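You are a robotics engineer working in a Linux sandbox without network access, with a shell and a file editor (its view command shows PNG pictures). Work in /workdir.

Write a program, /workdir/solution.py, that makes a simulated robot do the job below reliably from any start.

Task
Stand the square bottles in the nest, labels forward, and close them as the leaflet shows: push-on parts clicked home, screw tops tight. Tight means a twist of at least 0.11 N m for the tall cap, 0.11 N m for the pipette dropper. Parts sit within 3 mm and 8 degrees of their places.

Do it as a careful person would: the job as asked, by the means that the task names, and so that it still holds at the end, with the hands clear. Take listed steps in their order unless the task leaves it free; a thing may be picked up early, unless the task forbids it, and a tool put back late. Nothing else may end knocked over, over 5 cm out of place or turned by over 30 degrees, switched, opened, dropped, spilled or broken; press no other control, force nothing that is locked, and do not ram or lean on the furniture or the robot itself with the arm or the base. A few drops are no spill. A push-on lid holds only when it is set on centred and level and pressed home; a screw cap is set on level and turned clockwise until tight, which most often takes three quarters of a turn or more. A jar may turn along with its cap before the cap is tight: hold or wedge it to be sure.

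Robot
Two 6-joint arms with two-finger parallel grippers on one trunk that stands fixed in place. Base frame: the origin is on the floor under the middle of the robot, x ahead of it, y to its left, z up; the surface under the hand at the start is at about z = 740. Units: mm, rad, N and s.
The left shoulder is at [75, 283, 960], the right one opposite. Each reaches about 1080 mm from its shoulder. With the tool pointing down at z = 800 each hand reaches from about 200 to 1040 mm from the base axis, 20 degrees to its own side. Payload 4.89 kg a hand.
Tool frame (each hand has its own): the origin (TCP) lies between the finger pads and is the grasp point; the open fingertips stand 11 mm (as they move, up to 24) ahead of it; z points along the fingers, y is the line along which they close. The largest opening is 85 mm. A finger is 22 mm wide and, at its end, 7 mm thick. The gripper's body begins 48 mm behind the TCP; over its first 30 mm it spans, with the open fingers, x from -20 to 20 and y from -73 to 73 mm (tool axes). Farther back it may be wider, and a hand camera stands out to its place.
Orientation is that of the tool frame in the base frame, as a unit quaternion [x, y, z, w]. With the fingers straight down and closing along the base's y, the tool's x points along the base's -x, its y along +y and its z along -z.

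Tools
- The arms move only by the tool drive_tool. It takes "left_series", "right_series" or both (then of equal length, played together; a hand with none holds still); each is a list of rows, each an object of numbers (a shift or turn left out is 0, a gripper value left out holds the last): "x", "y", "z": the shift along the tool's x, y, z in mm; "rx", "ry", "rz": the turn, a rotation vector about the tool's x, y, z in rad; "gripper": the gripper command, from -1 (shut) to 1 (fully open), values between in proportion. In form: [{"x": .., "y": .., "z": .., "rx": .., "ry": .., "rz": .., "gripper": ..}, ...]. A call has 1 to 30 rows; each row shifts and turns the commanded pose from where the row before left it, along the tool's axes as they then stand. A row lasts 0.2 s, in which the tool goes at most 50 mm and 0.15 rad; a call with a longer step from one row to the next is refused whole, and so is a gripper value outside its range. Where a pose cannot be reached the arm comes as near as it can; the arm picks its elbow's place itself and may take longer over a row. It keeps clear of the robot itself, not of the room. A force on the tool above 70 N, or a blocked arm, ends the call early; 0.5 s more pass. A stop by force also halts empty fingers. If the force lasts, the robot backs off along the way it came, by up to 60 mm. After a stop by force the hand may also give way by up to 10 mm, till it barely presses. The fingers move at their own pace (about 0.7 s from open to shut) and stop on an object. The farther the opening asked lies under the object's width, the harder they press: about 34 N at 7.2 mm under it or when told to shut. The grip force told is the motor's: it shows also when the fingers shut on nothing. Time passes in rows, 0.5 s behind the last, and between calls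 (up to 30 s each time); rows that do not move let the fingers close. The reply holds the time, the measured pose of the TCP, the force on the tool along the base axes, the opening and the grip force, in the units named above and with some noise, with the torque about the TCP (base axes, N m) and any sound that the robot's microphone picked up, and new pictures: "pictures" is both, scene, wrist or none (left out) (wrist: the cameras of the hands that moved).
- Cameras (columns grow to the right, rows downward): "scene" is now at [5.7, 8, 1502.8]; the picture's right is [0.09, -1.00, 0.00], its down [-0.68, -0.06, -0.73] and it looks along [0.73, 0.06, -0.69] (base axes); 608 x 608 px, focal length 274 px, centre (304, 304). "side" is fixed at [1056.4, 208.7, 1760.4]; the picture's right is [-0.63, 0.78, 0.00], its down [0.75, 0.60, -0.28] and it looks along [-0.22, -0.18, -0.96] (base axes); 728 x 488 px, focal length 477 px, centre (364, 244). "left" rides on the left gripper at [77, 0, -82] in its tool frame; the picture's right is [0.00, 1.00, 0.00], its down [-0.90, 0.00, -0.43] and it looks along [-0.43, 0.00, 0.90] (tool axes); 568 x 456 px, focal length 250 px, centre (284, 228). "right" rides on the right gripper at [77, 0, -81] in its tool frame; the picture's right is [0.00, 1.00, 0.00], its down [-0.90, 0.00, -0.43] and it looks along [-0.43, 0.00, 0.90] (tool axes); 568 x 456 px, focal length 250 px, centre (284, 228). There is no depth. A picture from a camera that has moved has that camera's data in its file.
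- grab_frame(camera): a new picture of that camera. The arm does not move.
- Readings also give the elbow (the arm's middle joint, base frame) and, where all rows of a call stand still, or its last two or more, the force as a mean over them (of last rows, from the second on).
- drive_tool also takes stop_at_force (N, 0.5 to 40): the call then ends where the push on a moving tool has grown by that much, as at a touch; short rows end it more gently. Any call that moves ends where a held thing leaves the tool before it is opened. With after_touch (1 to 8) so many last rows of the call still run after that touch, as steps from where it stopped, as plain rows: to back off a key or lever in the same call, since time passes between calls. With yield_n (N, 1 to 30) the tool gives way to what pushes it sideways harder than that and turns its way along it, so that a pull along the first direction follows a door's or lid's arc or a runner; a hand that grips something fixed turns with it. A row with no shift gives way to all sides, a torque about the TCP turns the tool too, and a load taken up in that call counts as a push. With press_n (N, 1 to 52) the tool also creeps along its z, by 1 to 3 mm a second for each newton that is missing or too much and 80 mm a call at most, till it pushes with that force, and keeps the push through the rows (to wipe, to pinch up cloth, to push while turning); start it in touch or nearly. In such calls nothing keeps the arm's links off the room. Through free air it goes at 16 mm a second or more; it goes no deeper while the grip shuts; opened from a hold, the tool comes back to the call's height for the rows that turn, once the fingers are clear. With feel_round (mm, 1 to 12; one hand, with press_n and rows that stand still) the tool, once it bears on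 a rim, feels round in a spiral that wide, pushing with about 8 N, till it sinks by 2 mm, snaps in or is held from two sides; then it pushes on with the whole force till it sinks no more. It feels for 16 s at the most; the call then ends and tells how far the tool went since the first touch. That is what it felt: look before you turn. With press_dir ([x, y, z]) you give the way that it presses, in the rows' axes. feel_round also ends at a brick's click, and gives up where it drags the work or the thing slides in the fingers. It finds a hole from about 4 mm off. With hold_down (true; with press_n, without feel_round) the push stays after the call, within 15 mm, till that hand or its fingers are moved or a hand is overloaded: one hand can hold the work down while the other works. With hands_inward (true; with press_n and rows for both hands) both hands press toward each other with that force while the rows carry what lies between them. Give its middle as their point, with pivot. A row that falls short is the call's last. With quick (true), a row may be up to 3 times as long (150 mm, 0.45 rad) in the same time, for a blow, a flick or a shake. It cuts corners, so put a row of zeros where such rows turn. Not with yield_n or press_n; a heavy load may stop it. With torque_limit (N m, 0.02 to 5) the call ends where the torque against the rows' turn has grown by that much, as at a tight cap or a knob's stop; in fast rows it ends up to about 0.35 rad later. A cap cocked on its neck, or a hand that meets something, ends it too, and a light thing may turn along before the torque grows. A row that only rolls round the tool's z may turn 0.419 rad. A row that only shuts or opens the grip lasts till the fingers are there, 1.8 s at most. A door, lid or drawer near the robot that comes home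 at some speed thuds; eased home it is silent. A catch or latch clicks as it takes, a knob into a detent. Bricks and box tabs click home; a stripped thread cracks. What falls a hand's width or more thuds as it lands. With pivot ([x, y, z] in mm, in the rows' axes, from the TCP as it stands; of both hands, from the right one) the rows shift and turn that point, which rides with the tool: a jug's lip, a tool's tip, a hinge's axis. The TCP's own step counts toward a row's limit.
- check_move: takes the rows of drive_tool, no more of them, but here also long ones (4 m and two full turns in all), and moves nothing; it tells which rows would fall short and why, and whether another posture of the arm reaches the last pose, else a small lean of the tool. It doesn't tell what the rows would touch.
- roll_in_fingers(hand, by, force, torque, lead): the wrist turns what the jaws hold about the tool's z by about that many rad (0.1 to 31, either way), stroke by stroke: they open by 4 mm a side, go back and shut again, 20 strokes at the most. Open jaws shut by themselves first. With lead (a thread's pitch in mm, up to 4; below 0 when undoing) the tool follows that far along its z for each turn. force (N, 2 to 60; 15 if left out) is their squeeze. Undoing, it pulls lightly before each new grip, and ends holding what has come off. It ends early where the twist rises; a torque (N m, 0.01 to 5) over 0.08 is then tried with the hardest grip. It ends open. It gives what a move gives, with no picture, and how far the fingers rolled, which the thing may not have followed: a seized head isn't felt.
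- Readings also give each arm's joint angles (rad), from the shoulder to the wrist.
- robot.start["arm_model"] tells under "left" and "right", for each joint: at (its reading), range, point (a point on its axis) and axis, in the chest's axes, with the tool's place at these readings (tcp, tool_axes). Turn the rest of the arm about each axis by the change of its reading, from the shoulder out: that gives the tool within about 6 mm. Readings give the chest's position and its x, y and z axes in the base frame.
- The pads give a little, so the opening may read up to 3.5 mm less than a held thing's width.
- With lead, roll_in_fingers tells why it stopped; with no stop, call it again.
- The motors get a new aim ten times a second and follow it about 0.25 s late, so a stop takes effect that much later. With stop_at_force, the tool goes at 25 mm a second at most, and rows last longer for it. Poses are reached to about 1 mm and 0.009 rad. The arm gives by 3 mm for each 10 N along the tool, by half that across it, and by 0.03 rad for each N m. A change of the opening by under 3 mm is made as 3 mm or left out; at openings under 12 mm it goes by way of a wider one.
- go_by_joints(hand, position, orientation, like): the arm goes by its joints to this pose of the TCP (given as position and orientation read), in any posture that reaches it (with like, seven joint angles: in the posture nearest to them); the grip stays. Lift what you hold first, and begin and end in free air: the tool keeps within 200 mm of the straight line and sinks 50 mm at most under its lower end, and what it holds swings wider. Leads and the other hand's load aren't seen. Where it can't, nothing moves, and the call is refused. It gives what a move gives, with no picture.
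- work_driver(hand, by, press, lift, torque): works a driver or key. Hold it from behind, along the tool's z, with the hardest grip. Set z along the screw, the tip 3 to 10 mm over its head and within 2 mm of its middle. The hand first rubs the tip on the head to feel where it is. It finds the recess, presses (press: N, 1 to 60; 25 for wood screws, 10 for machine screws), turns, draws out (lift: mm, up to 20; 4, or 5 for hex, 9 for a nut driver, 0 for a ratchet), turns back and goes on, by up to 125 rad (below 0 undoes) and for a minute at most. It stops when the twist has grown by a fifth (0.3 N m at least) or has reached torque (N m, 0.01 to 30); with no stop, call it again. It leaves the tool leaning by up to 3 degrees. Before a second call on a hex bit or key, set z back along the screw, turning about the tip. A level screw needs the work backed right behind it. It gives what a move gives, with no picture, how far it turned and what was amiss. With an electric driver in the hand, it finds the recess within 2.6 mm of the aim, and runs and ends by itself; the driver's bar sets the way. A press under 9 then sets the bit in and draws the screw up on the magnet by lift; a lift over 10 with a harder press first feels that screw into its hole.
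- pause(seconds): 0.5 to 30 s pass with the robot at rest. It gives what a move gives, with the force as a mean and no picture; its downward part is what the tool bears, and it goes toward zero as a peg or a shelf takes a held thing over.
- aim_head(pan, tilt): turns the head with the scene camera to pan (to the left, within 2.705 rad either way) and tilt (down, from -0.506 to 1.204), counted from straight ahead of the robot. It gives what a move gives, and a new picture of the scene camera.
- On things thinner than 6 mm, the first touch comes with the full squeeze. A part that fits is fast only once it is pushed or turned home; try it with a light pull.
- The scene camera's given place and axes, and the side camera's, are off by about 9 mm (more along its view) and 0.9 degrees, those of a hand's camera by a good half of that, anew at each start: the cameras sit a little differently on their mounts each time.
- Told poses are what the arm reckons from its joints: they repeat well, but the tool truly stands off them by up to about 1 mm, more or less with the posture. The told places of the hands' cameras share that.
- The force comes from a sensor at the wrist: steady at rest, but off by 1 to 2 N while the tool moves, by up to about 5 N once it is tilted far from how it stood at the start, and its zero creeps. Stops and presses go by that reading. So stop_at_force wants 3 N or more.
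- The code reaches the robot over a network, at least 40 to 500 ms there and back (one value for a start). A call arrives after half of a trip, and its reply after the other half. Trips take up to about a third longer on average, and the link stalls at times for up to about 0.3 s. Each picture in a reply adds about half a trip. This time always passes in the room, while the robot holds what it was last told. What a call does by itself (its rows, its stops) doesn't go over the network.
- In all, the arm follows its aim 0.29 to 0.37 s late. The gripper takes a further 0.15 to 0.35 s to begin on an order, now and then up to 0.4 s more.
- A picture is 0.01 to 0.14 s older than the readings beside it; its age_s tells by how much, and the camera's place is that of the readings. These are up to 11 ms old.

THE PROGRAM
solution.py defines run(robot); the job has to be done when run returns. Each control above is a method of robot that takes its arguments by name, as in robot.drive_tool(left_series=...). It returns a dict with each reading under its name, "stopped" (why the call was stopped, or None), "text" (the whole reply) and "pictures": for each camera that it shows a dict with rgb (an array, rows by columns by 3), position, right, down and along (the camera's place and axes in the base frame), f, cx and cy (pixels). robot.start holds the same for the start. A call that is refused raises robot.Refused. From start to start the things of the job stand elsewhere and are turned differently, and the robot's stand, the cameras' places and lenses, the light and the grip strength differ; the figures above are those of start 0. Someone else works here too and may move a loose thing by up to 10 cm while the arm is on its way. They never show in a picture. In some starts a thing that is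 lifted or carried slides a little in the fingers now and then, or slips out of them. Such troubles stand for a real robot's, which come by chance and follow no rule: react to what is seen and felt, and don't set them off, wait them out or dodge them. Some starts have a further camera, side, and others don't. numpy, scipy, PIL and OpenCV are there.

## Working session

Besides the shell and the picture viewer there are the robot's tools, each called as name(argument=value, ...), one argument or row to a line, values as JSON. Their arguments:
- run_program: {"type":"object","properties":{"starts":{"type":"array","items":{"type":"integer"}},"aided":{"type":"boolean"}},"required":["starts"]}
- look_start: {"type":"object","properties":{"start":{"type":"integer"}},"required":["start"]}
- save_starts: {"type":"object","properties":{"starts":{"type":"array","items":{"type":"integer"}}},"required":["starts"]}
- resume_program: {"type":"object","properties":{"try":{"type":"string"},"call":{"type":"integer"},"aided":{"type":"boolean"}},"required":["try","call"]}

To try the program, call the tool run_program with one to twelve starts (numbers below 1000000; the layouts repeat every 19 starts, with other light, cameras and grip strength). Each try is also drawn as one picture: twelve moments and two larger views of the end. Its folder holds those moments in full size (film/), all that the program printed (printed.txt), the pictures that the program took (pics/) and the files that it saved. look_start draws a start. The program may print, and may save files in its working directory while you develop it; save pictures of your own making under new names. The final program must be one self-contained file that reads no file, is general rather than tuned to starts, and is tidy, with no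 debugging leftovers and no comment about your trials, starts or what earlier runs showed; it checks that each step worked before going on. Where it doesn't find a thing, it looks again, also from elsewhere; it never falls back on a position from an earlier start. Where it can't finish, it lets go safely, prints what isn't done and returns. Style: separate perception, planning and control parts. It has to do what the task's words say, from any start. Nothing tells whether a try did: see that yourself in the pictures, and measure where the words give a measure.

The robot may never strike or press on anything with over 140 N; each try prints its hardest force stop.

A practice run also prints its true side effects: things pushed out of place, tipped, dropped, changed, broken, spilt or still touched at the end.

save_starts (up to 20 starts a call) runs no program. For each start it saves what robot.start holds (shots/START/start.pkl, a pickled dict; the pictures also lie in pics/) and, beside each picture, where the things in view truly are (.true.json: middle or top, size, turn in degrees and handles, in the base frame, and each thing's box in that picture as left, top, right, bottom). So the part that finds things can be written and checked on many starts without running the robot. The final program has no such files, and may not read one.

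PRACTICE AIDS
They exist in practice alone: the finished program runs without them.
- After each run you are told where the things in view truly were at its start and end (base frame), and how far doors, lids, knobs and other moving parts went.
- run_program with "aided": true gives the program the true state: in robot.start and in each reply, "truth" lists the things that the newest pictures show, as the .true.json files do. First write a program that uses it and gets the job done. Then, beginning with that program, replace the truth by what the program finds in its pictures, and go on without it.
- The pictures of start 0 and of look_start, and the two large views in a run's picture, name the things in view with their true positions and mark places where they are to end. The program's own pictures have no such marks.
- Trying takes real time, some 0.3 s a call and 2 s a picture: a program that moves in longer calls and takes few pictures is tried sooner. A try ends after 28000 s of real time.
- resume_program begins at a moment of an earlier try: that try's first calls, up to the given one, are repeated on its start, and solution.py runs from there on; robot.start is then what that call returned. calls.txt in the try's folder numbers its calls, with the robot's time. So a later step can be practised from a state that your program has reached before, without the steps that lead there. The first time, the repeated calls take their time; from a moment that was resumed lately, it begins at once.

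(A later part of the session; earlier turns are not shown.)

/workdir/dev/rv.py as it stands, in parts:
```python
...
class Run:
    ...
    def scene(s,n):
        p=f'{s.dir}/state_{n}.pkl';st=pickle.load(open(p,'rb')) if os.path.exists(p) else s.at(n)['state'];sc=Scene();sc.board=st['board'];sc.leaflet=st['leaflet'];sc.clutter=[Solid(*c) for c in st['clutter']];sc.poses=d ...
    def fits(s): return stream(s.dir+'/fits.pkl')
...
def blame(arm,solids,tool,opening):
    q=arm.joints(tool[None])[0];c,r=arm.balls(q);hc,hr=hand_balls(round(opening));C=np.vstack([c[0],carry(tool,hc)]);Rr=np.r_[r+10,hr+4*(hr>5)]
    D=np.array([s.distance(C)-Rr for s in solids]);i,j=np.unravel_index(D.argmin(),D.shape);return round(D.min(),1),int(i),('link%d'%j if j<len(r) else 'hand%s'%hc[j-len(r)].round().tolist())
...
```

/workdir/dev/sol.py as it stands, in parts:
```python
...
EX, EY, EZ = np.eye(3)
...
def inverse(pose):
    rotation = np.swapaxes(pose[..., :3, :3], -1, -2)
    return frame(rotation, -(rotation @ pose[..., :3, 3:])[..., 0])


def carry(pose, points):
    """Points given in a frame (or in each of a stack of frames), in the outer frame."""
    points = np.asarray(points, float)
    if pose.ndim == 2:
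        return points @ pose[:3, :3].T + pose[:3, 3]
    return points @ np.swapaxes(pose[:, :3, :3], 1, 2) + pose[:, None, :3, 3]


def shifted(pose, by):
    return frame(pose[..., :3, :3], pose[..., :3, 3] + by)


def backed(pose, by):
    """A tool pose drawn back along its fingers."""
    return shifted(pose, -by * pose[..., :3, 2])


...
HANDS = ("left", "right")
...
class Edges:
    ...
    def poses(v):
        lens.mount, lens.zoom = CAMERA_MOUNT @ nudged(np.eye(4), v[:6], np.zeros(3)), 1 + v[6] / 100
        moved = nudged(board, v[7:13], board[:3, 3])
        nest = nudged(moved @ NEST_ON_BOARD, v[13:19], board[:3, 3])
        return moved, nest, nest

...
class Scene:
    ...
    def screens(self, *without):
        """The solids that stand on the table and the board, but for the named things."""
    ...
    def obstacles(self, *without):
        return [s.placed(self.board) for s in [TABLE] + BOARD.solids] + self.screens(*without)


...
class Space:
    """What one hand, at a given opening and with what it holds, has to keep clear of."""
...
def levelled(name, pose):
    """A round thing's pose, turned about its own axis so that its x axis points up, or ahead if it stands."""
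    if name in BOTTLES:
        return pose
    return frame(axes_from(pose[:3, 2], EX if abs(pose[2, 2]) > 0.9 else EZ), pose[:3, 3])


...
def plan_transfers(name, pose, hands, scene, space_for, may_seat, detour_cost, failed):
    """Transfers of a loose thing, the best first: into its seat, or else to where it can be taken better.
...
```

```bash
cd /workdir/dev && export OMP_NUM_THREADS=1; python3 -c "
from rv import *
R=Run('023_start54');sc=R.scene(299);name='pipette dropper';P=levelled(name,[f for f in R.fits() if f[0]==303][0][4]);sc.poses[name]=P
sf=lambda h,o:Space(R.arms[h],sc.obstacles(name),o)
p=plan_transfers(name,P,HANDS,sc,sf,True,35,[])[0];tool=shifted(p.goal@p.grasp,[-1,1,-1]);print(p.hand,p.goal[:3,3],tool)
for b in range(0,60,7):
    t=backed(tool,b);print(b,blame(R.arms['left'],sc.screens(name),37.4,t),'cap top in tool',carry(inverse(t)@sc.poses['tall cap'],33*EZ))
"
```

```text
left [ 721.   -120.32  763.67] [[  -0.14   -0.98   -0.1   711.08]
 [  -0.8     0.17   -0.58 -169.91]
 [   0.59    0.     -0.81  775.23]
 [   0.      0.      0.      1.  ]]Traceback (most recent call last):
  File "<string>", line 7, in <module>
    t=backed(tool,b);print(b,blame(R.arms['left'],sc.screens(name),37.4,t),'cap top in tool',carry(inverse(t)@sc.poses['tall cap'],33*EZ))
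                             ~~~~~^^^^^^^^^^^^^^^^^^^^^^^^^^^^^^^^^^^^^^^^
  File "/workdir/dev/rv.py", line 30, in blame
    q=arm.joints(tool[None])[0];c,r=arm.balls(q);hc,hr=hand_balls(round(opening));C=np.vstack([c[0],carry(tool,hc)]);Rr=np.r_[r+10,hr+4*(hr>5)]
                 ~~~~^^^^^^
TypeError: 'float' object is not subscriptable
```

```bash
cd /workdir; ls; wc -l src/*
```

```text
dev
pics
runs
shots
solution.py
src
src_bak1
src_bak2
src_bak3
src_bak4
start0
   153 src/a_geometry.py
   231 src/b_models.py
   134 src/c1_camera.py
   189 src/c3_fitting.py
   283 src/c4_search.py
   230 src/d1_paths.py
   239 src/d2_grasps.py
   239 src/e_control.py
   253 src/f1_observer.py
   217 src/f2_handler.py
    53 src/f3_leaflet.py
   154 src/g_job.py
  2375 total
```

```bash
cd /workdir; cat src/b_models.py src/d1_paths.py
```

```text
# ======================================================================================================
# Models: the hand, the things of the job and their surroundings
# ======================================================================================================

HANDS = ("left", "right")
OTHER = {"left": "right", "right": "left"}
FULL_OPENING = 85.0
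PAD_HALF_WIDTH, PAD_THICKNESS, PAD_LENGTH = 11.0, 7.5, 37.5
CAMERA_MOUNT = frame(spin(EZ, 90) @ spin(EX, -25.5), (77.0, 0.0, -81.3))


def fingertip(opening):
    """How far the fingertips stand ahead of the TCP."""
    return np.interp(opening, [0, 14, 21, 29, 37, 45, 55, 70, 85], [23.8, 24.2, 24, 23.5, 22.8, 21.8, 20, 16.4, 10.9])


@lru_cache(maxsize=None)
def hand_balls(opening):
    """Centres (in the tool frame) and radii of balls that cover the gripper and its camera."""
    tip, inner = fingertip(opening), opening / 2
    knuckle, heel = np.array([inner + 8, tip - 44]), np.array([inner + 25, tip - 50])
    crank = np.array([60 + 0.04 * opening, -64 - 0.26 * opening])
    balls = []
    for side in (-1, 1):
        balls += [(x, side * (inner + 3.75), z, 3.75) for x in (-7.3, 0, 7.3) for z in tip - np.linspace(3.7, 35, 6)]
        balls += [(x, side * y, tip, 0) for x in (-11, 0, 11) for y in (inner, inner + PAD_THICKNESS)]
        balls += [(k * x, side * inner, tip - z, 0) for k in (-1, 1) for x, z in ((5, 0), (11, 5), (11, 10), (11, 16))]
        balls += [(x, side * y, z, 7.5) for x in (-12, 0, 12) for y, z in np.linspace(knuckle, (13, -77), 5)[:-1]]
        balls += [(x, side * y, z, 9) for x in (-7, 7) for y, z in np.linspace(heel, crank, 4)]
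    balls += [(x, y, -62, 14) for x in (-8, 8) for y in (-14, 0, 14)]
    balls += [(0, y, -88, 33) for y in (-12, 12)]
    balls += [(0, 0, z, 41) for z in np.linspace(-115, -250, 6)] + [(0, 0, -283, 47)]
    balls += [(82, y, -98, 20) for y in (-5, 5)] + [(58, 0, -108, 18)]
    balls = np.array(balls, float)
    return balls[:, :3], balls[:, 3]


def hand_solids(opening):
    """Boxes (in the tool frame) for the parts of the gripper that hide things from a camera."""
    tip, inner = fingertip(opening), opening / 2
    solids = [Solid.between((-21, -30, -75), (21, 30, -47)), Solid.between((-39, -39, -300), (39, 39, -75), 39)]
    for side in (-1, 1):
        solids += [Solid.between((-11, side * inner, tip - 38), (11, side * (inner + PAD_THICKNESS), tip)),
                   Solid.between((-8, side * (inner + 7), tip - 40), (8, side * (inner + 13), tip - 5))]
        knuckle, heel = (0, side * (inner + 8), tip - 44), (0, side * (inner + 25), tip - 50)
        crank = (0, side * (60 + 0.04 * opening), -64 - 0.26 * opening)
        for a, b, half_width in ((knuckle, (0, side * 13, -77), 19.5), (knuckle, heel, 14), (heel, crank, 14)):
            a, b = np.array(a), np.array(b)
            solids.append(Solid(frame(axes_from(b - a, EX), (a + b) / 2), (half_width, 7, length(b - a) / 2 + 6)))
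    return solids


class Shape:
    """A body made of rings around its z axis, from the bottom up.

    A ring is (height, half width, paint of the band that follows) and is a circle, unless a fourth number
    gives the radius of its corners. `stretch` draws all rings out along y; between the heights of `label`, any
    side may be white.
    """

    SIDES = 32

    def __init__(self, rings, blocks=(), stretch=0.0, label=()):
        self.heights, self.halves = np.array([r[:2] for r in rings], float).T
        self.corners = np.array([max(r[3], 0.1) if len(r) > 3 else r[1] for r in rings], float)
        self.paints = np.array([PAINTS.index(r[2]) if r[2] else -1 for r in rings[:-1]])
        self.stretch, self.label, self.height, self.radius = stretch, label, self.heights[-1], self.halves.max()
        widest = self.heights[self.halves == self.radius]
        self.waist = (widest[0] + widest[-1]) / 2
        self.solids = [Solid.between((-half, -half - stretch, low), (half, half + stretch, high), corner)
                       for low, high, half, corner in blocks]
        around = heading((np.arange(self.SIDES) + 0.5) * 360 / self.SIDES)
        straight = (self.halves - self.corners)[:, None, None] * (EX + EY) + stretch * EY
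        corners = straight * np.sign(around) + self.corners[:, None, None] * around + self.heights[:, None, None] * EZ
        self._build_faces(corners)
        self._build_edges(corners)

    def _build_faces(self, corners):
        following = np.roll(corners, -1, 1)
        self.quads = np.stack([corners[:-1], following[:-1], following[1:], corners[1:]], 2).reshape(-1, 4, 3)
        areas = np.cross(self.quads[:, 2] - self.quads[:, 0], self.quads[:, 3] - self.quads[:, 1]) / 2
        self.face_centres, self.face_normals, self.face_areas = self.quads.mean(1), unit(areas), length(areas)
        self.face_paints = np.repeat(self.paints, self.SIDES)

    def _build_edges(self, corners):
        faces = np.arange(len(self.quads)).reshape(-1, self.SIDES)
        upright = (corners[:-1], corners[1:], faces, np.roll(faces, 1, 1))
        level = (corners[1:-1], np.roll(corners, -1, 1)[1:-1], faces[:-1], faces[1:])
        self.edge_ends = np.concatenate([np.stack(e[:2], 2).reshape(-1, 2, 3) for e in (upright, level)])
        self.edge_faces = np.concatenate([np.stack(e[2:], 2).reshape(-1, 2) for e in (upright, level)])

    def middle(self, pose):
        return carry(pose, self.height / 2 * EZ)

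    def holds(self, points, depth=0.0):
        """Whether points lie inside by more than depth."""
        z = points[..., 2]
        half, corner = np.interp(z, self.heights, self.halves), np.interp(z, self.heights, self.corners)
        outside = corner_distance(np.abs(points[..., 0]) - half + corner,
                                  np.abs(points[..., 1]) - half - self.stretch + corner) - corner
        return (outside < -depth) & (z > depth) & (z < self.height - depth)

    @lru_cache(maxsize=None)
    def skin(self, count):
        """Points spread evenly over the surface, with their normals and paints."""
        shares = (np.arange(count) + 0.5) / count
        faces = np.searchsorted(np.cumsum(self.face_areas) / self.face_areas.sum(), shares)
        s, t = (np.arange(count)[:, None] * 0.618034) % 1, (np.arange(count)[:, None] * 0.754878) % 1
        a, b, c, d = np.swapaxes(self.quads[faces], 0, 1)
        return (a + t * (b - a)) * (1 - s) + (d + t * (c - d)) * s, self.face_normals[faces], self.face_paints[faces]


# Clusters of each paint's looks: share, then mean and spread of lightness, of redness and of yellowness.
COLOURS = {
    "board": [(.76, 295, 8, 4, 1, 26, 2), (.15, 268, 20, 5, 1.2, 28, 2.5), (.09, 301, 7, 3, 1.2, 23, 2)],
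    "table": [(.92, 233, 11, -1, 1, -3, 2), (.06, 236, 10, 2, 1.2, 1, 2), (.02, 202, 13, 0, 1.2, -1, 2.7)],
    "mat": [(.89, 236, 9, -11, 1.3, 3, 2), (.07, 244, 8, -8, 1.3, 5, 2.1), (.03, 213, 19, -9, 1.6, 4, 2)],
    "white": [(.56, 313, 11, 0, 1, 2, 2.2), (.33, 284, 23, 1, 1, 5, 2.5), (.11, 270, 25, 3, 1.1, 12, 3.8)],
    "black": [(.63, 192, 28, 0.5, 1, 1, 2), (.21, 150, 50, 2, 1.3, 8, 5.2), (.15, 165, 35, 5, 1.4, 22, 5.1)],
    "amber": [(.64, 184, 17, 21, 2.1, 49, 4.2), (.18, 212, 33, 14, 3.5, 31, 8.7), (.18, 193, 12, 26, 1.5, 56, 3.2)],
    "blue": [(.46, 205, 25, -9, 1.7, -71, 5.7), (.28, 216, 19, -5, 1.3, -54, 5.7), (.25, 214, 34, -2, 1.3, -36, 7.6)],
    "green": [(.54, 194, 16, -21, 5.1, 19, 3.9), (.4, 179, 14, -14, 3.1, 30, 2.8), (.06, 239, 20, -11, 3, 9, 2.9)],
    "red": [(.4, 209, 26, 38, 4.1, 47, 3.9), (.3, 244, 11, 34, 2.3, 38, 2.9), (.3, 257, 14, 27, 3.9, 32, 3.7)],
    "gold": [(.42, 230, 39, 11, 1.7, 54, 5.2), (.31, 249, 55, 4, 2.5, 29, 13.6), (.27, 211, 23, 15, 1.9, 67, 5.6)],
    "steel": [(.43, 243, 42, 1, 1.2, 6, 3.8), (.34, 303, 17, 0, 1, 1, 2.1), (.23, 245, 22, 4, 1.3, 21, 6.2)],
}
PAINTS = tuple(COLOURS)
GROUND_COLOURS = np.array([(218, 194, 130), (88, 91, 95), (82, 119, 96)], np.float32)


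def bottle_shape(paint):
    return Shape([(0, 0, paint), (0, 16.8, paint, 3.5), (1.5, 18.3, paint, 5), (59, 18.3, paint, 5),
                  (63, 17, paint, 7), (68, 12.5, paint, 10.5), (70, 10.7, paint), (86, 10.7, paint),
                  (86, 7.8, None), (86, 0, None)], [(0, 66, 18.5, 5), (66, 86, 11.6, 11.6)], label=(26, 56))


SHAPES = {
    "amber bottle": bottle_shape("amber"),
    "blue bottle": bottle_shape("blue"),
    "green bottle": bottle_shape("green"),
    "drip insert": Shape([(0, 0, "white"), (0, 5.7, "white"), (2.5, 7.5, "white"), (11, 7.5, "white"),
                          (11, 10.5, "white"), (13.4, 10.5, "white"), (13.4, 6.5, "white"), (21.5, 6.5, "white"),
                          (26, 2.3, "white"), (26, 0, None)],
                         [(0, 11, 7.5, 7.5), (11, 13.4, 10.5, 10.5), (13.4, 26, 6.5, 6.5)]),
    "tall cap": Shape([(0, 0, None), (0, 12, "black"), (0, 14.4, "black"), (32, 14.4, "black"), (33, 13.4, "black"),
                       (33, 0, None)], [(0, 33, 14.5, 14.5)]),
    "pour spout": Shape([(0, 0, "black"), (0, 5.7, "black"), (2.5, 7.5, "black"), (16, 7.5, "steel"),
                         (16, 12.4, "steel"), (26, 12.4, "steel"), (26, 4.8, "steel"), (59, 2.9, "steel"),
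                         (60, 2, "steel"), (60, 0, None)],
                        [(0, 16, 7.5, 7.5), (16, 26, 12.5, 12.5), (26, 60, 4.5, 4.5)]),
    "dust cap": Shape([(0, 0, None), (0, 4.5, "red"), (0, 7.3, "red"), (17.5, 7.3, "red"), (19, 6, "red"),
                       (19, 0, None)], [(0, 19, 7.4, 7.4)]),
    "pipette dropper": Shape([(0, 0, "white"), (0, 1.7, "white"), (10, 3.7, "white"), (51, 3.7, None),
                              (51, 12, "gold"), (51, 14.3, "gold"), (70, 14.3, "gold"), (72, 12.5, "gold"),
                              (72, 7, "black"), (86, 7, "black"), (91, 5.5, "black"), (94, 3.3, "black"),
                              (95, 0, None)], [(0, 51, 3.7, 3.7), (51, 72, 14.5, 14.5), (72, 95, 7, 7)]),
}
BOTTLES = ("amber bottle", "blue bottle", "green bottle")

# Marks tell which way round a thing is. Each is a light point, a dark point beside it and the way that they face.
AROUND = heading(np.arange(0, 360, 20))
LABEL_MARKS = ([((18.3, y, 29), (18.3, y, 24), EX) for y in (-9, -3, 3, 9)]
               + [((18.3, y, 54), (18.3, y, 58), EX) for y in (-9, 0, 9)]
               + [((18.3, 11.5 * side, z), (17.8, 15.7 * side, z), EX) for side in (-1, 1) for z in (31, 37, 47)])
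MARKS = {name: LABEL_MARKS for name in BOTTLES}
MARKS["tall cap"] = [(12.9 * out, 6 * out, -EZ) for out in AROUND]
MARKS["dust cap"] = ([(7.3 * out + 12.5 * EZ, 7.3 * out + 15.3 * EZ, out) for out in AROUND]
                     + [(6.2 * out, 1.5 * out, -EZ) for out in AROUND[::3]])
# The contrast under which marks count as absent, that over which they count as present, and the most that counts.
CONTRASTS = {"tall cap": (0.28, 0.55, 1.5), "dust cap": (0.03, 0.09, 0.6), **dict.fromkeys(BOTTLES, (0.12, 0.25, 0.6))}


def lookalikes(name):
    """The turns of a thing within its own frame that leave its outline as it is, and so call for its marks."""
    if name in BOTTLES:
        return frame(spin(EZ, [0, 90, 180, 270]))
    flipped = frame(spin(EX, 180), SHAPES[name].height * EZ)
    return np.array([np.eye(4), flipped] if name in MARKS else [np.eye(4)])


# The board's frame lies on the table under its middle, with x toward its front; the nest's lies under the nest.
BOARD = Shape([(0, 0, "board"), (0, 140, "board", 12), (8, 140, "board", 12), (8, 0, None)], [(0, 8, 140, 12)], 180)
BOARD_TOP = Shape([(0, 0, None), (0, 140, None, 12), (8, 140, "board", 12), (8, 0, None)], stretch=180)
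NEST_FOOT = Shape([(0, 0, None), (0, 40, None, 0), (8, 40, "white", 0), (8, 0, None)], [(0, 8, 40, 0)], 75)
NEST = Shape([(8, 0, None), (8, 34, None, 0), (10, 34, "white", 0), (36, 34, "white", 0), (36, 0, None)],
             [(8, 36, 34, 0)], 76)
NEST_ON_BOARD = frame(at=(20, 0, BOARD.height))
HOLDERS = [Solid.between((x - r, y - r, 8), (x + r, y + r, 8 + h), r)
           for x, y, r, h in ((0, 170, 12.5, 17), (75, 170, 12.5, 12), (-80, 210, 14, 52))]
TABLE = Solid.between((-400, -640, -200), (420, 500, 0))
SIDE_BENCH = [Solid.between((-420, 452, -200), (900, 1200, 164)), Solid.between((-330, 485, 160), (350, 1000, 212)),
              Solid.between((170, 475, 160), (350, 1000, 234))]
TABLE_HEIGHT = 740.0
WORK_AREA = (-290, 330), (-580, 450)

# The leaflet's frame lies in the middle of its printed face, with z out of it and x toward its foot.
LEAFLET = Shape([(0, 0, "white"), (0, 151.5, "white", 0), (1, 151.5, "white", 0), (1, 0, None)],
                [(-3, 1, 152, 0)], 58.5)
LEAFLET_UPRIGHT, LEAFLET_ON_ITS_BACK = frame(spin(EY, 60.5), (21.4, 0, 134)), frame(spin(EY, -36), (0, 0, 106))
LEAFLET_BALANCE = 60.0  # the x over which its weight lies when it is on its back
LEAFLET.solids += [solid.placed(inverse(LEAFLET_UPRIGHT)) for solid in (
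    Solid.between((-97, -210, 0), (96, 210, 4)),
    *(Solid.between((-95 + 0.15 * z, -145, 0), (94 - 0.57 * z, 145, z)) for z in (45, 90, 135, 180, 225)))]


@dataclass
class Step:
    """How one thing goes into its place. Heights are in the thing's own frame, the seat in its base's."""
    base: str
    seat: tuple
    entry: float        # how far above its seat it begins to overlap its base
    rest: float         # how far above its seat it rests before it is fastened
    band: tuple         # the heights between which it is gripped
    spare: tuple = ()   # the width and the heights of another part, by which it can be moved
    fastening: str = ""
    ledge: tuple = ()   # the height on which the fingertips press it home, and their opening for that
    after: tuple = ()   # what has to be in place first, apart from its base


# The steps in the leaflet's order.
STEPS = {
    "amber bottle": Step("nest", (0, -75, 14), 22, 0, (30, 59), (21.4, 71, 86)),
    "blue bottle": Step("nest", (0, 0, 14), 22, 0, (30, 59), (21.4, 71, 86)),
    "green bottle": Step("nest", (0, 75, 14), 22, 0, (30, 59), (21.4, 71, 86)),
    "drip insert": Step("amber bottle", (0, 0, 75.4), 11, 1.7, (11, 13.4), (), "push", (26, 0)),
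    "tall cap": Step("amber bottle", (0, 0, 72.5), 29, 4, (2, 32), (), "screw", after=("drip insert",)),
    "pour spout": Step("blue bottle", (0, 0, 70.2), 16, 1.7, (16, 26), (8, 32, 50), "push", (26, 15)),
    "dust cap": Step("pour spout", (0, 0, 45.4), 15, 1.7, (0, 17.5), (), "push", (19, 0)),
    "pipette dropper": Step("green bottle", (0, 0, 22.5), 64, 4, (51, 70), (14, 74, 88), "screw"),
}
THREAD_PITCH, TIGHTENING_TORQUE = 3.2, 0.28
# ======================================================================================================
# Planning: the arms, collisions and paths
# ======================================================================================================

class Arm:
    """Closed-form kinematics of one arm. The left arm is worked out as the mirror image of a right one."""

    def __init__(self, hand, start):
        model = start["arm_model"][hand]
        mirror = 1.0 if hand == "right" else -1.0
        self.mirror = np.diag([1.0, mirror, 1.0, 1.0])
        points = (np.array(model["point"] + [model["tcp"]]) + start["chest position"]) * [1, mirror, 1]
        base, _, _, elbow, wrist1, wrist2, flange, tcp = points
        inward = heading(90 + np.degrees(model["at"][0]))
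        link = unit(np.array(model["axis"][5]) * [1, mirror, 1])
        self.base = base
        self.upper, self.fore = length(np.cross(elbow - base, inward)), length(wrist1 - elbow)
        self.offset = (wrist2 - base) @ inward
        self.wrist = abs((flange - wrist2) @ link)
        self.tool = length(np.cross(tcp - wrist2, link))
        self.limits = np.delete(np.array(model["range"]), 2, 0) + np.outer([.05, .05, .25, .08, .1, .08], [1, -1])
        self.limits[4, 0] = np.pi - self.limits[4, 1]
        self.flip = 1     # -1 with the wrist turned over
        self.barred = []  # postures at which the arm has met something

    def with_wrist(self, flip):
        """The same arm with its wrist in the given one of its two postures."""
        arm = copy.deepcopy(self)
        arm.flip, arm.limits[4] = flip, np.sort(flip * np.abs(self.limits[4]))
        return arm

    def joints(self, poses):
        """The joint angles for tool poses, and whether each is within reach."""
        poses = self.mirror @ poses @ self.mirror
        centre = poses[..., :3, 3] - self.tool * poses[..., :3, 2] - self.base
        radius = np.maximum(length(centre[..., :2]), self.offset + 1)
        pan = np.arctan2(centre[..., 1], centre[..., 0]) - np.arcsin(self.offset / radius)
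        hand = spin(EZ, -np.degrees(pan)) @ poses[..., :3, :3] @ TOOL_DOWN
        pitch = np.arctan2(self.flip * hand[..., 0, 2], self.flip * hand[..., 2, 2])
        out = np.sqrt(radius ** 2 - self.offset ** 2) - self.wrist * np.cos(pitch)
        up = centre[..., 2] + self.wrist * np.sin(pitch)
        bend = (out ** 2 + up ** 2 - self.upper ** 2 - self.fore ** 2) / (2 * self.upper * self.fore)
        elbow = np.arccos(np.clip(bend, -1, 1))
        lift = np.arctan2(out, up) - np.arctan2(self.fore * np.sin(elbow), self.upper + self.fore * np.cos(elbow))
        q = np.stack([pan, lift, elbow, lift + elbow - pitch, self.flip * np.arccos(np.clip(-hand[..., 1, 2], -1, 1)),
                      np.arctan2(-self.flip * hand[..., 1, 0], self.flip * hand[..., 1, 1])], -1)
        return q, ((q > self.limits[:, 0]) & (q < self.limits[:, 1])).all(-1)

    def rotations(self, q):
        """The tool's orientation at these joint angles."""
        d = np.degrees(q).T
        hand = spin(EZ, d[0]) @ spin(EY, d[1] + d[2] - d[3]) @ spin(EX, 90 - d[4]) @ spin(EZ, -d[5]) @ TOOL_DOWN
        return self.mirror[:3, :3] @ hand @ self.mirror[:3, :3]

    def balls(self, q):
        """Centres and radii of balls that cover the links, for a stack of postures."""
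        out, inward = heading(np.degrees(q[:, 0])), heading(90 + np.degrees(q[:, 0]))

        def leaning(angle):
            return np.sin(angle)[:, None] * out + np.cos(angle)[:, None] * EZ

        elbow = self.base + self.upper * leaning(q[:, 1])
        wrist1 = elbow + self.fore * leaning(q[:, 1] + q[:, 2])
        wrist2 = wrist1 + self.offset * inward
        link = leaning(q[:, 1] + q[:, 2] - q[:, 3] + np.pi / 2)
        tubes = [(wrist2 - 40 * link, wrist2 + self.wrist * link, 48, 43, 5),
                 (wrist1 + 45 * inward, wrist2 - 35 * inward, 43, 43, 3)]
        tubes += [(wrist1 + a * inward, elbow + b * inward, 68, 66, 11) for a, b in ((-38, 0), (30, 42))]
        tubes += [(elbow + a * inward, (2 * self.base + elbow) / 3 + a * inward, 79, 76, 8) for a in (108, 174)]
        centres = np.concatenate([np.linspace(a, b, n, axis=1) for a, b, _, _, n in tubes], 1)
        return centres @ self.mirror[:3, :3], np.concatenate([np.linspace(*tube[2:]) for tube in tubes])

    def way(self, a, b):
        """Poses along a straight line of the TCP, with the wrist turning the way that its joints allow."""
        qa, qb = self.joints(a)[0], self.joints(b)[0]
        count = int(max(length(b[:3, 3] - a[:3, 3]) / 12, np.abs(qb - qa).max() / 0.07)) + 3
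        poses = blend(a, b, np.linspace(0, 1, count))
        if length(turn_between(a, b)) > 0.3 or np.abs(qb - qa).max() > 2:
            poses[:, :3, :3] = self.rotations(np.linspace(qa, qb, count))
        return poses

    def strain(self, q):
        """A cost that grows toward a stretched elbow and toward the ends of the wrist's ranges."""
        room = np.minimum(q - self.limits[:, 0], self.limits[:, 1] - q)
        return (np.clip(1 - room / 0.35, 0, 1) ** 2).sum(-1)


class Space:
    """What one hand, at a given opening and with what it holds, has to keep clear of."""

    BODY_MARGIN, OTHER_ARM_MARGIN, FAR = 4.0, 25.0, 30.0

    def __init__(self, arm, solids, opening, load=None, other_balls=None, arm_margin=10.0):
        self.arm, self.solids, self.other_balls, self.arm_margin = arm, solids, other_balls, arm_margin
        centres, radii = hand_balls(round(opening))
        radii = radii + self.BODY_MARGIN * (radii > 5)
        self.camera_balls = np.flatnonzero(centres[:, 0] > 60)
        if load is not None:
            centres, radii = np.vstack([centres, load[0]]), np.concatenate([radii, load[1]])
        self.centres, self.radii = centres, radii

    def clearance(self, poses):
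        """For each tool pose the least gap to anything, FAR at most; minus infinity if it is out of reach."""
        poses = poses.reshape(-1, 4, 4)
        q, within = self.arm.joints(poses)
        gaps = np.full(len(poses), -np.inf)
        for chunk in np.array_split(np.flatnonzero(within), within.sum() // 400 + 1):
            if len(chunk):
                gaps[chunk] = self._gaps(poses[chunk], q[chunk])
        return gaps

    def _gaps(self, poses, q):
        hand = carry(poses, self.centres)
        links, link_radii = self.arm.balls(q)
        own = length(hand[:, self.camera_balls, None] - links[:, None, 5:30]) - link_radii[5:30].clip(0, 52)
        gaps = self._room(np.concatenate([hand, links], 1), np.concatenate([self.radii, link_radii + self.arm_margin]))
        for posture in self.arm.barred:
            gaps = np.minimum(gaps, 400 * length((q - posture)[:, :3]) - 35)
        return np.minimum(3 * (own.min((1, 2)) - 22), gaps)

    def _room(self, centres, radii):
        """For each of a stack of sets of balls, the least gap to the solids and to the other arm."""
        low, high = centres.min(0, initial=9e3), centres.max(0, initial=-9e3)
        middle, spread = (low + high) / 2, (high - low) / 2 + radii[:, None] + self.FAR
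        gaps = np.full(len(centres), self.FAR)
        for solid in self.solids:
            reach = np.abs(solid.pose[:3, :3]) @ solid.half
            near = (np.abs(middle - solid.pose[:3, 3]) < spread + reach).all(1)
            if near.any():
                gaps = np.minimum(gaps, (solid.distance(centres[:, near]) - radii[near]).min(1))
        if self.other_balls is not None:
            others, other_radii = self.other_balls
            other_radii = other_radii + self.OTHER_ARM_MARGIN
            near = (np.abs(middle[:, None] - others) < spread[:, None] + other_radii[:, None]).all(2)
            i, j = np.nonzero(near & (radii > 1)[:, None])
            if len(i):
                gaps = np.minimum(gaps, (length(centres[:, i] - others[j]) - radii[i] - other_radii[j]).min(1))
        return gaps

    def crowding(self, poses):
        """A cost that grows as the arm's links come near anything."""
        links, radii = self.arm.balls(self.arm.joints(poses)[0])
        return (self.FAR - self._room(links, radii)) ** 2 / 10

    def clearance_along(self, *stages):
        """The least clearance over several stacks of poses; later stacks are tried only where there is hope."""
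        gaps = self.clearance(stages[0])
        for poses in stages[1:]:
            alive = gaps > 0
            gaps[alive] = np.minimum(gaps[alive], self.clearance(poses[alive]))
        return gaps

    def _is_free(self, poses, margin, ends):
        """Whether a way keeps the margin; near the path's two ends, as little as they have will do."""
        q = self.arm.joints(poses)[0]
        if np.abs(np.diff(q, axis=0)).max() > 0.45:
            return False
        need = np.full(len(poses), float(margin))
        for end, gap in ends:
            away = distance_between(end, poses)
            need = np.minimum(need, gap - 0.3 + 0.15 * away if np.isfinite(gap) else np.where(away < 40, gap, margin))
        return (self.clearance(poses) >= need).all()

    def _stations(self, start, goal, extra, rng):
        """Poses that a path may go through."""
        stations = []
        for end, other in ((start, goal), (goal, start)):
            inward = unit((self.arm.base - end[:3, 3]) * [1, 1, 0])
            stations += [backed(end, 50), backed(end, 110)]
            for rise in (30, 70, 120, 200, 300):
                stations += [shifted(end, rise * EZ), shifted(end, rise * (EZ + 0.5 * inward)),
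                             frame(other[:3, :3], end[:3, 3] + rise * EZ)]
        direct = self.arm.way(start, goal)
        for _ in range(extra):
            rotation = direct[rng.integers(len(direct)), :3, :3]
            if rng.random() < 0.4:
                rotation = axes_from(-EZ, np.cross(rotation[:, 1], -EZ))
            at = direct[rng.integers(len(direct)), :3, 3] + rng.uniform([-150, -150, 0], [120, 150, 320])
            stations.append(frame(rotation, at))
        return np.array(stations)

    def path(self, start, goal):
        """A list of straight ways from start to goal (a lazy roadmap search), or None."""
        rng = np.random.default_rng(0)
        ends = [(end, self.clearance(end)[0]) for end in (start, goal)]
        for margin, extra in ((18, 20), (12, 60), (5, 120)):
            stations = self._stations(start, goal, extra, rng)
            nodes = np.concatenate([[start, goal], stations[self.clearance(stations) > margin / 2]])
            q, at = self.arm.joints(nodes)[0], nodes[:, :3, 3]
            cost = np.hypot(length(at[:, None] - at), 90 * length(q[:, None, 3:] - q[:, 3:])) + 30
            done, queue = {0: []}, [(cost[0, j] + cost[j, 1], cost[0, j], 0, j) for j in range(1, len(nodes))]
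            heapq.heapify(queue)
            for _ in range(2500):
                if not queue:
                    break
                _, spent, i, j = heapq.heappop(queue)
                if j in done:
                    continue
                way = self.arm.way(nodes[i], nodes[j])
                if not self._is_free(way, margin, ends):
                    continue
                done[j] = done[i] + [way]
                if j == 1:
                    return done[j]
                for k in set(range(len(nodes))) - set(done):
                    heapq.heappush(queue, (spent + cost[j, k] + cost[k, 1], spent + cost[j, k], j, k))
        return None


def way_back(ways, pose):
    """The ways that lead back to the start of a path from a pose on it."""
    gaps = [distance_between(pose, way) for way in ways]
    last = int(np.argmin([gap.min() for gap in gaps]))
    return [way[::-1] for way in [*ways[:last], ways[last][:max(gaps[last].argmin(), 1) + 1]]][::-1]


def view_poses(target, distances, directions, rows=(-0.55, -0.2)):
    """Tool poses whose camera has the target clear above the fingers, with each one's direction from the target."""
    index, distance, row, roll = grid(range(len(directions)), distances, rows, np.arange(0, 360, 20))
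    toward = unit(np.asarray(directions, float))[index]
    in_picture = axes_from(np.stack([0 * row, row, 0 * row + 1], -1), EX)
    rotation = axes_from(-toward, EY + 0.01 * EX) @ spin(EZ, roll) @ np.swapaxes(in_picture, 1, 2)
    return frame(rotation, target + distance[:, None] * toward) @ inverse(CAMERA_MOUNT), toward


def dome(leans, step=20):
    """Directions that lean from the vertical by the given angles, to all sides."""
    lean, azimuth = grid(leans, np.arange(0, 360, step))
    keep = (lean > 0) | (azimuth == 0)
    return (heading(azimuth) * np.sin(np.radians(lean))[:, None] + np.cos(np.radians(lean))[:, None] * EZ)[keep]
```

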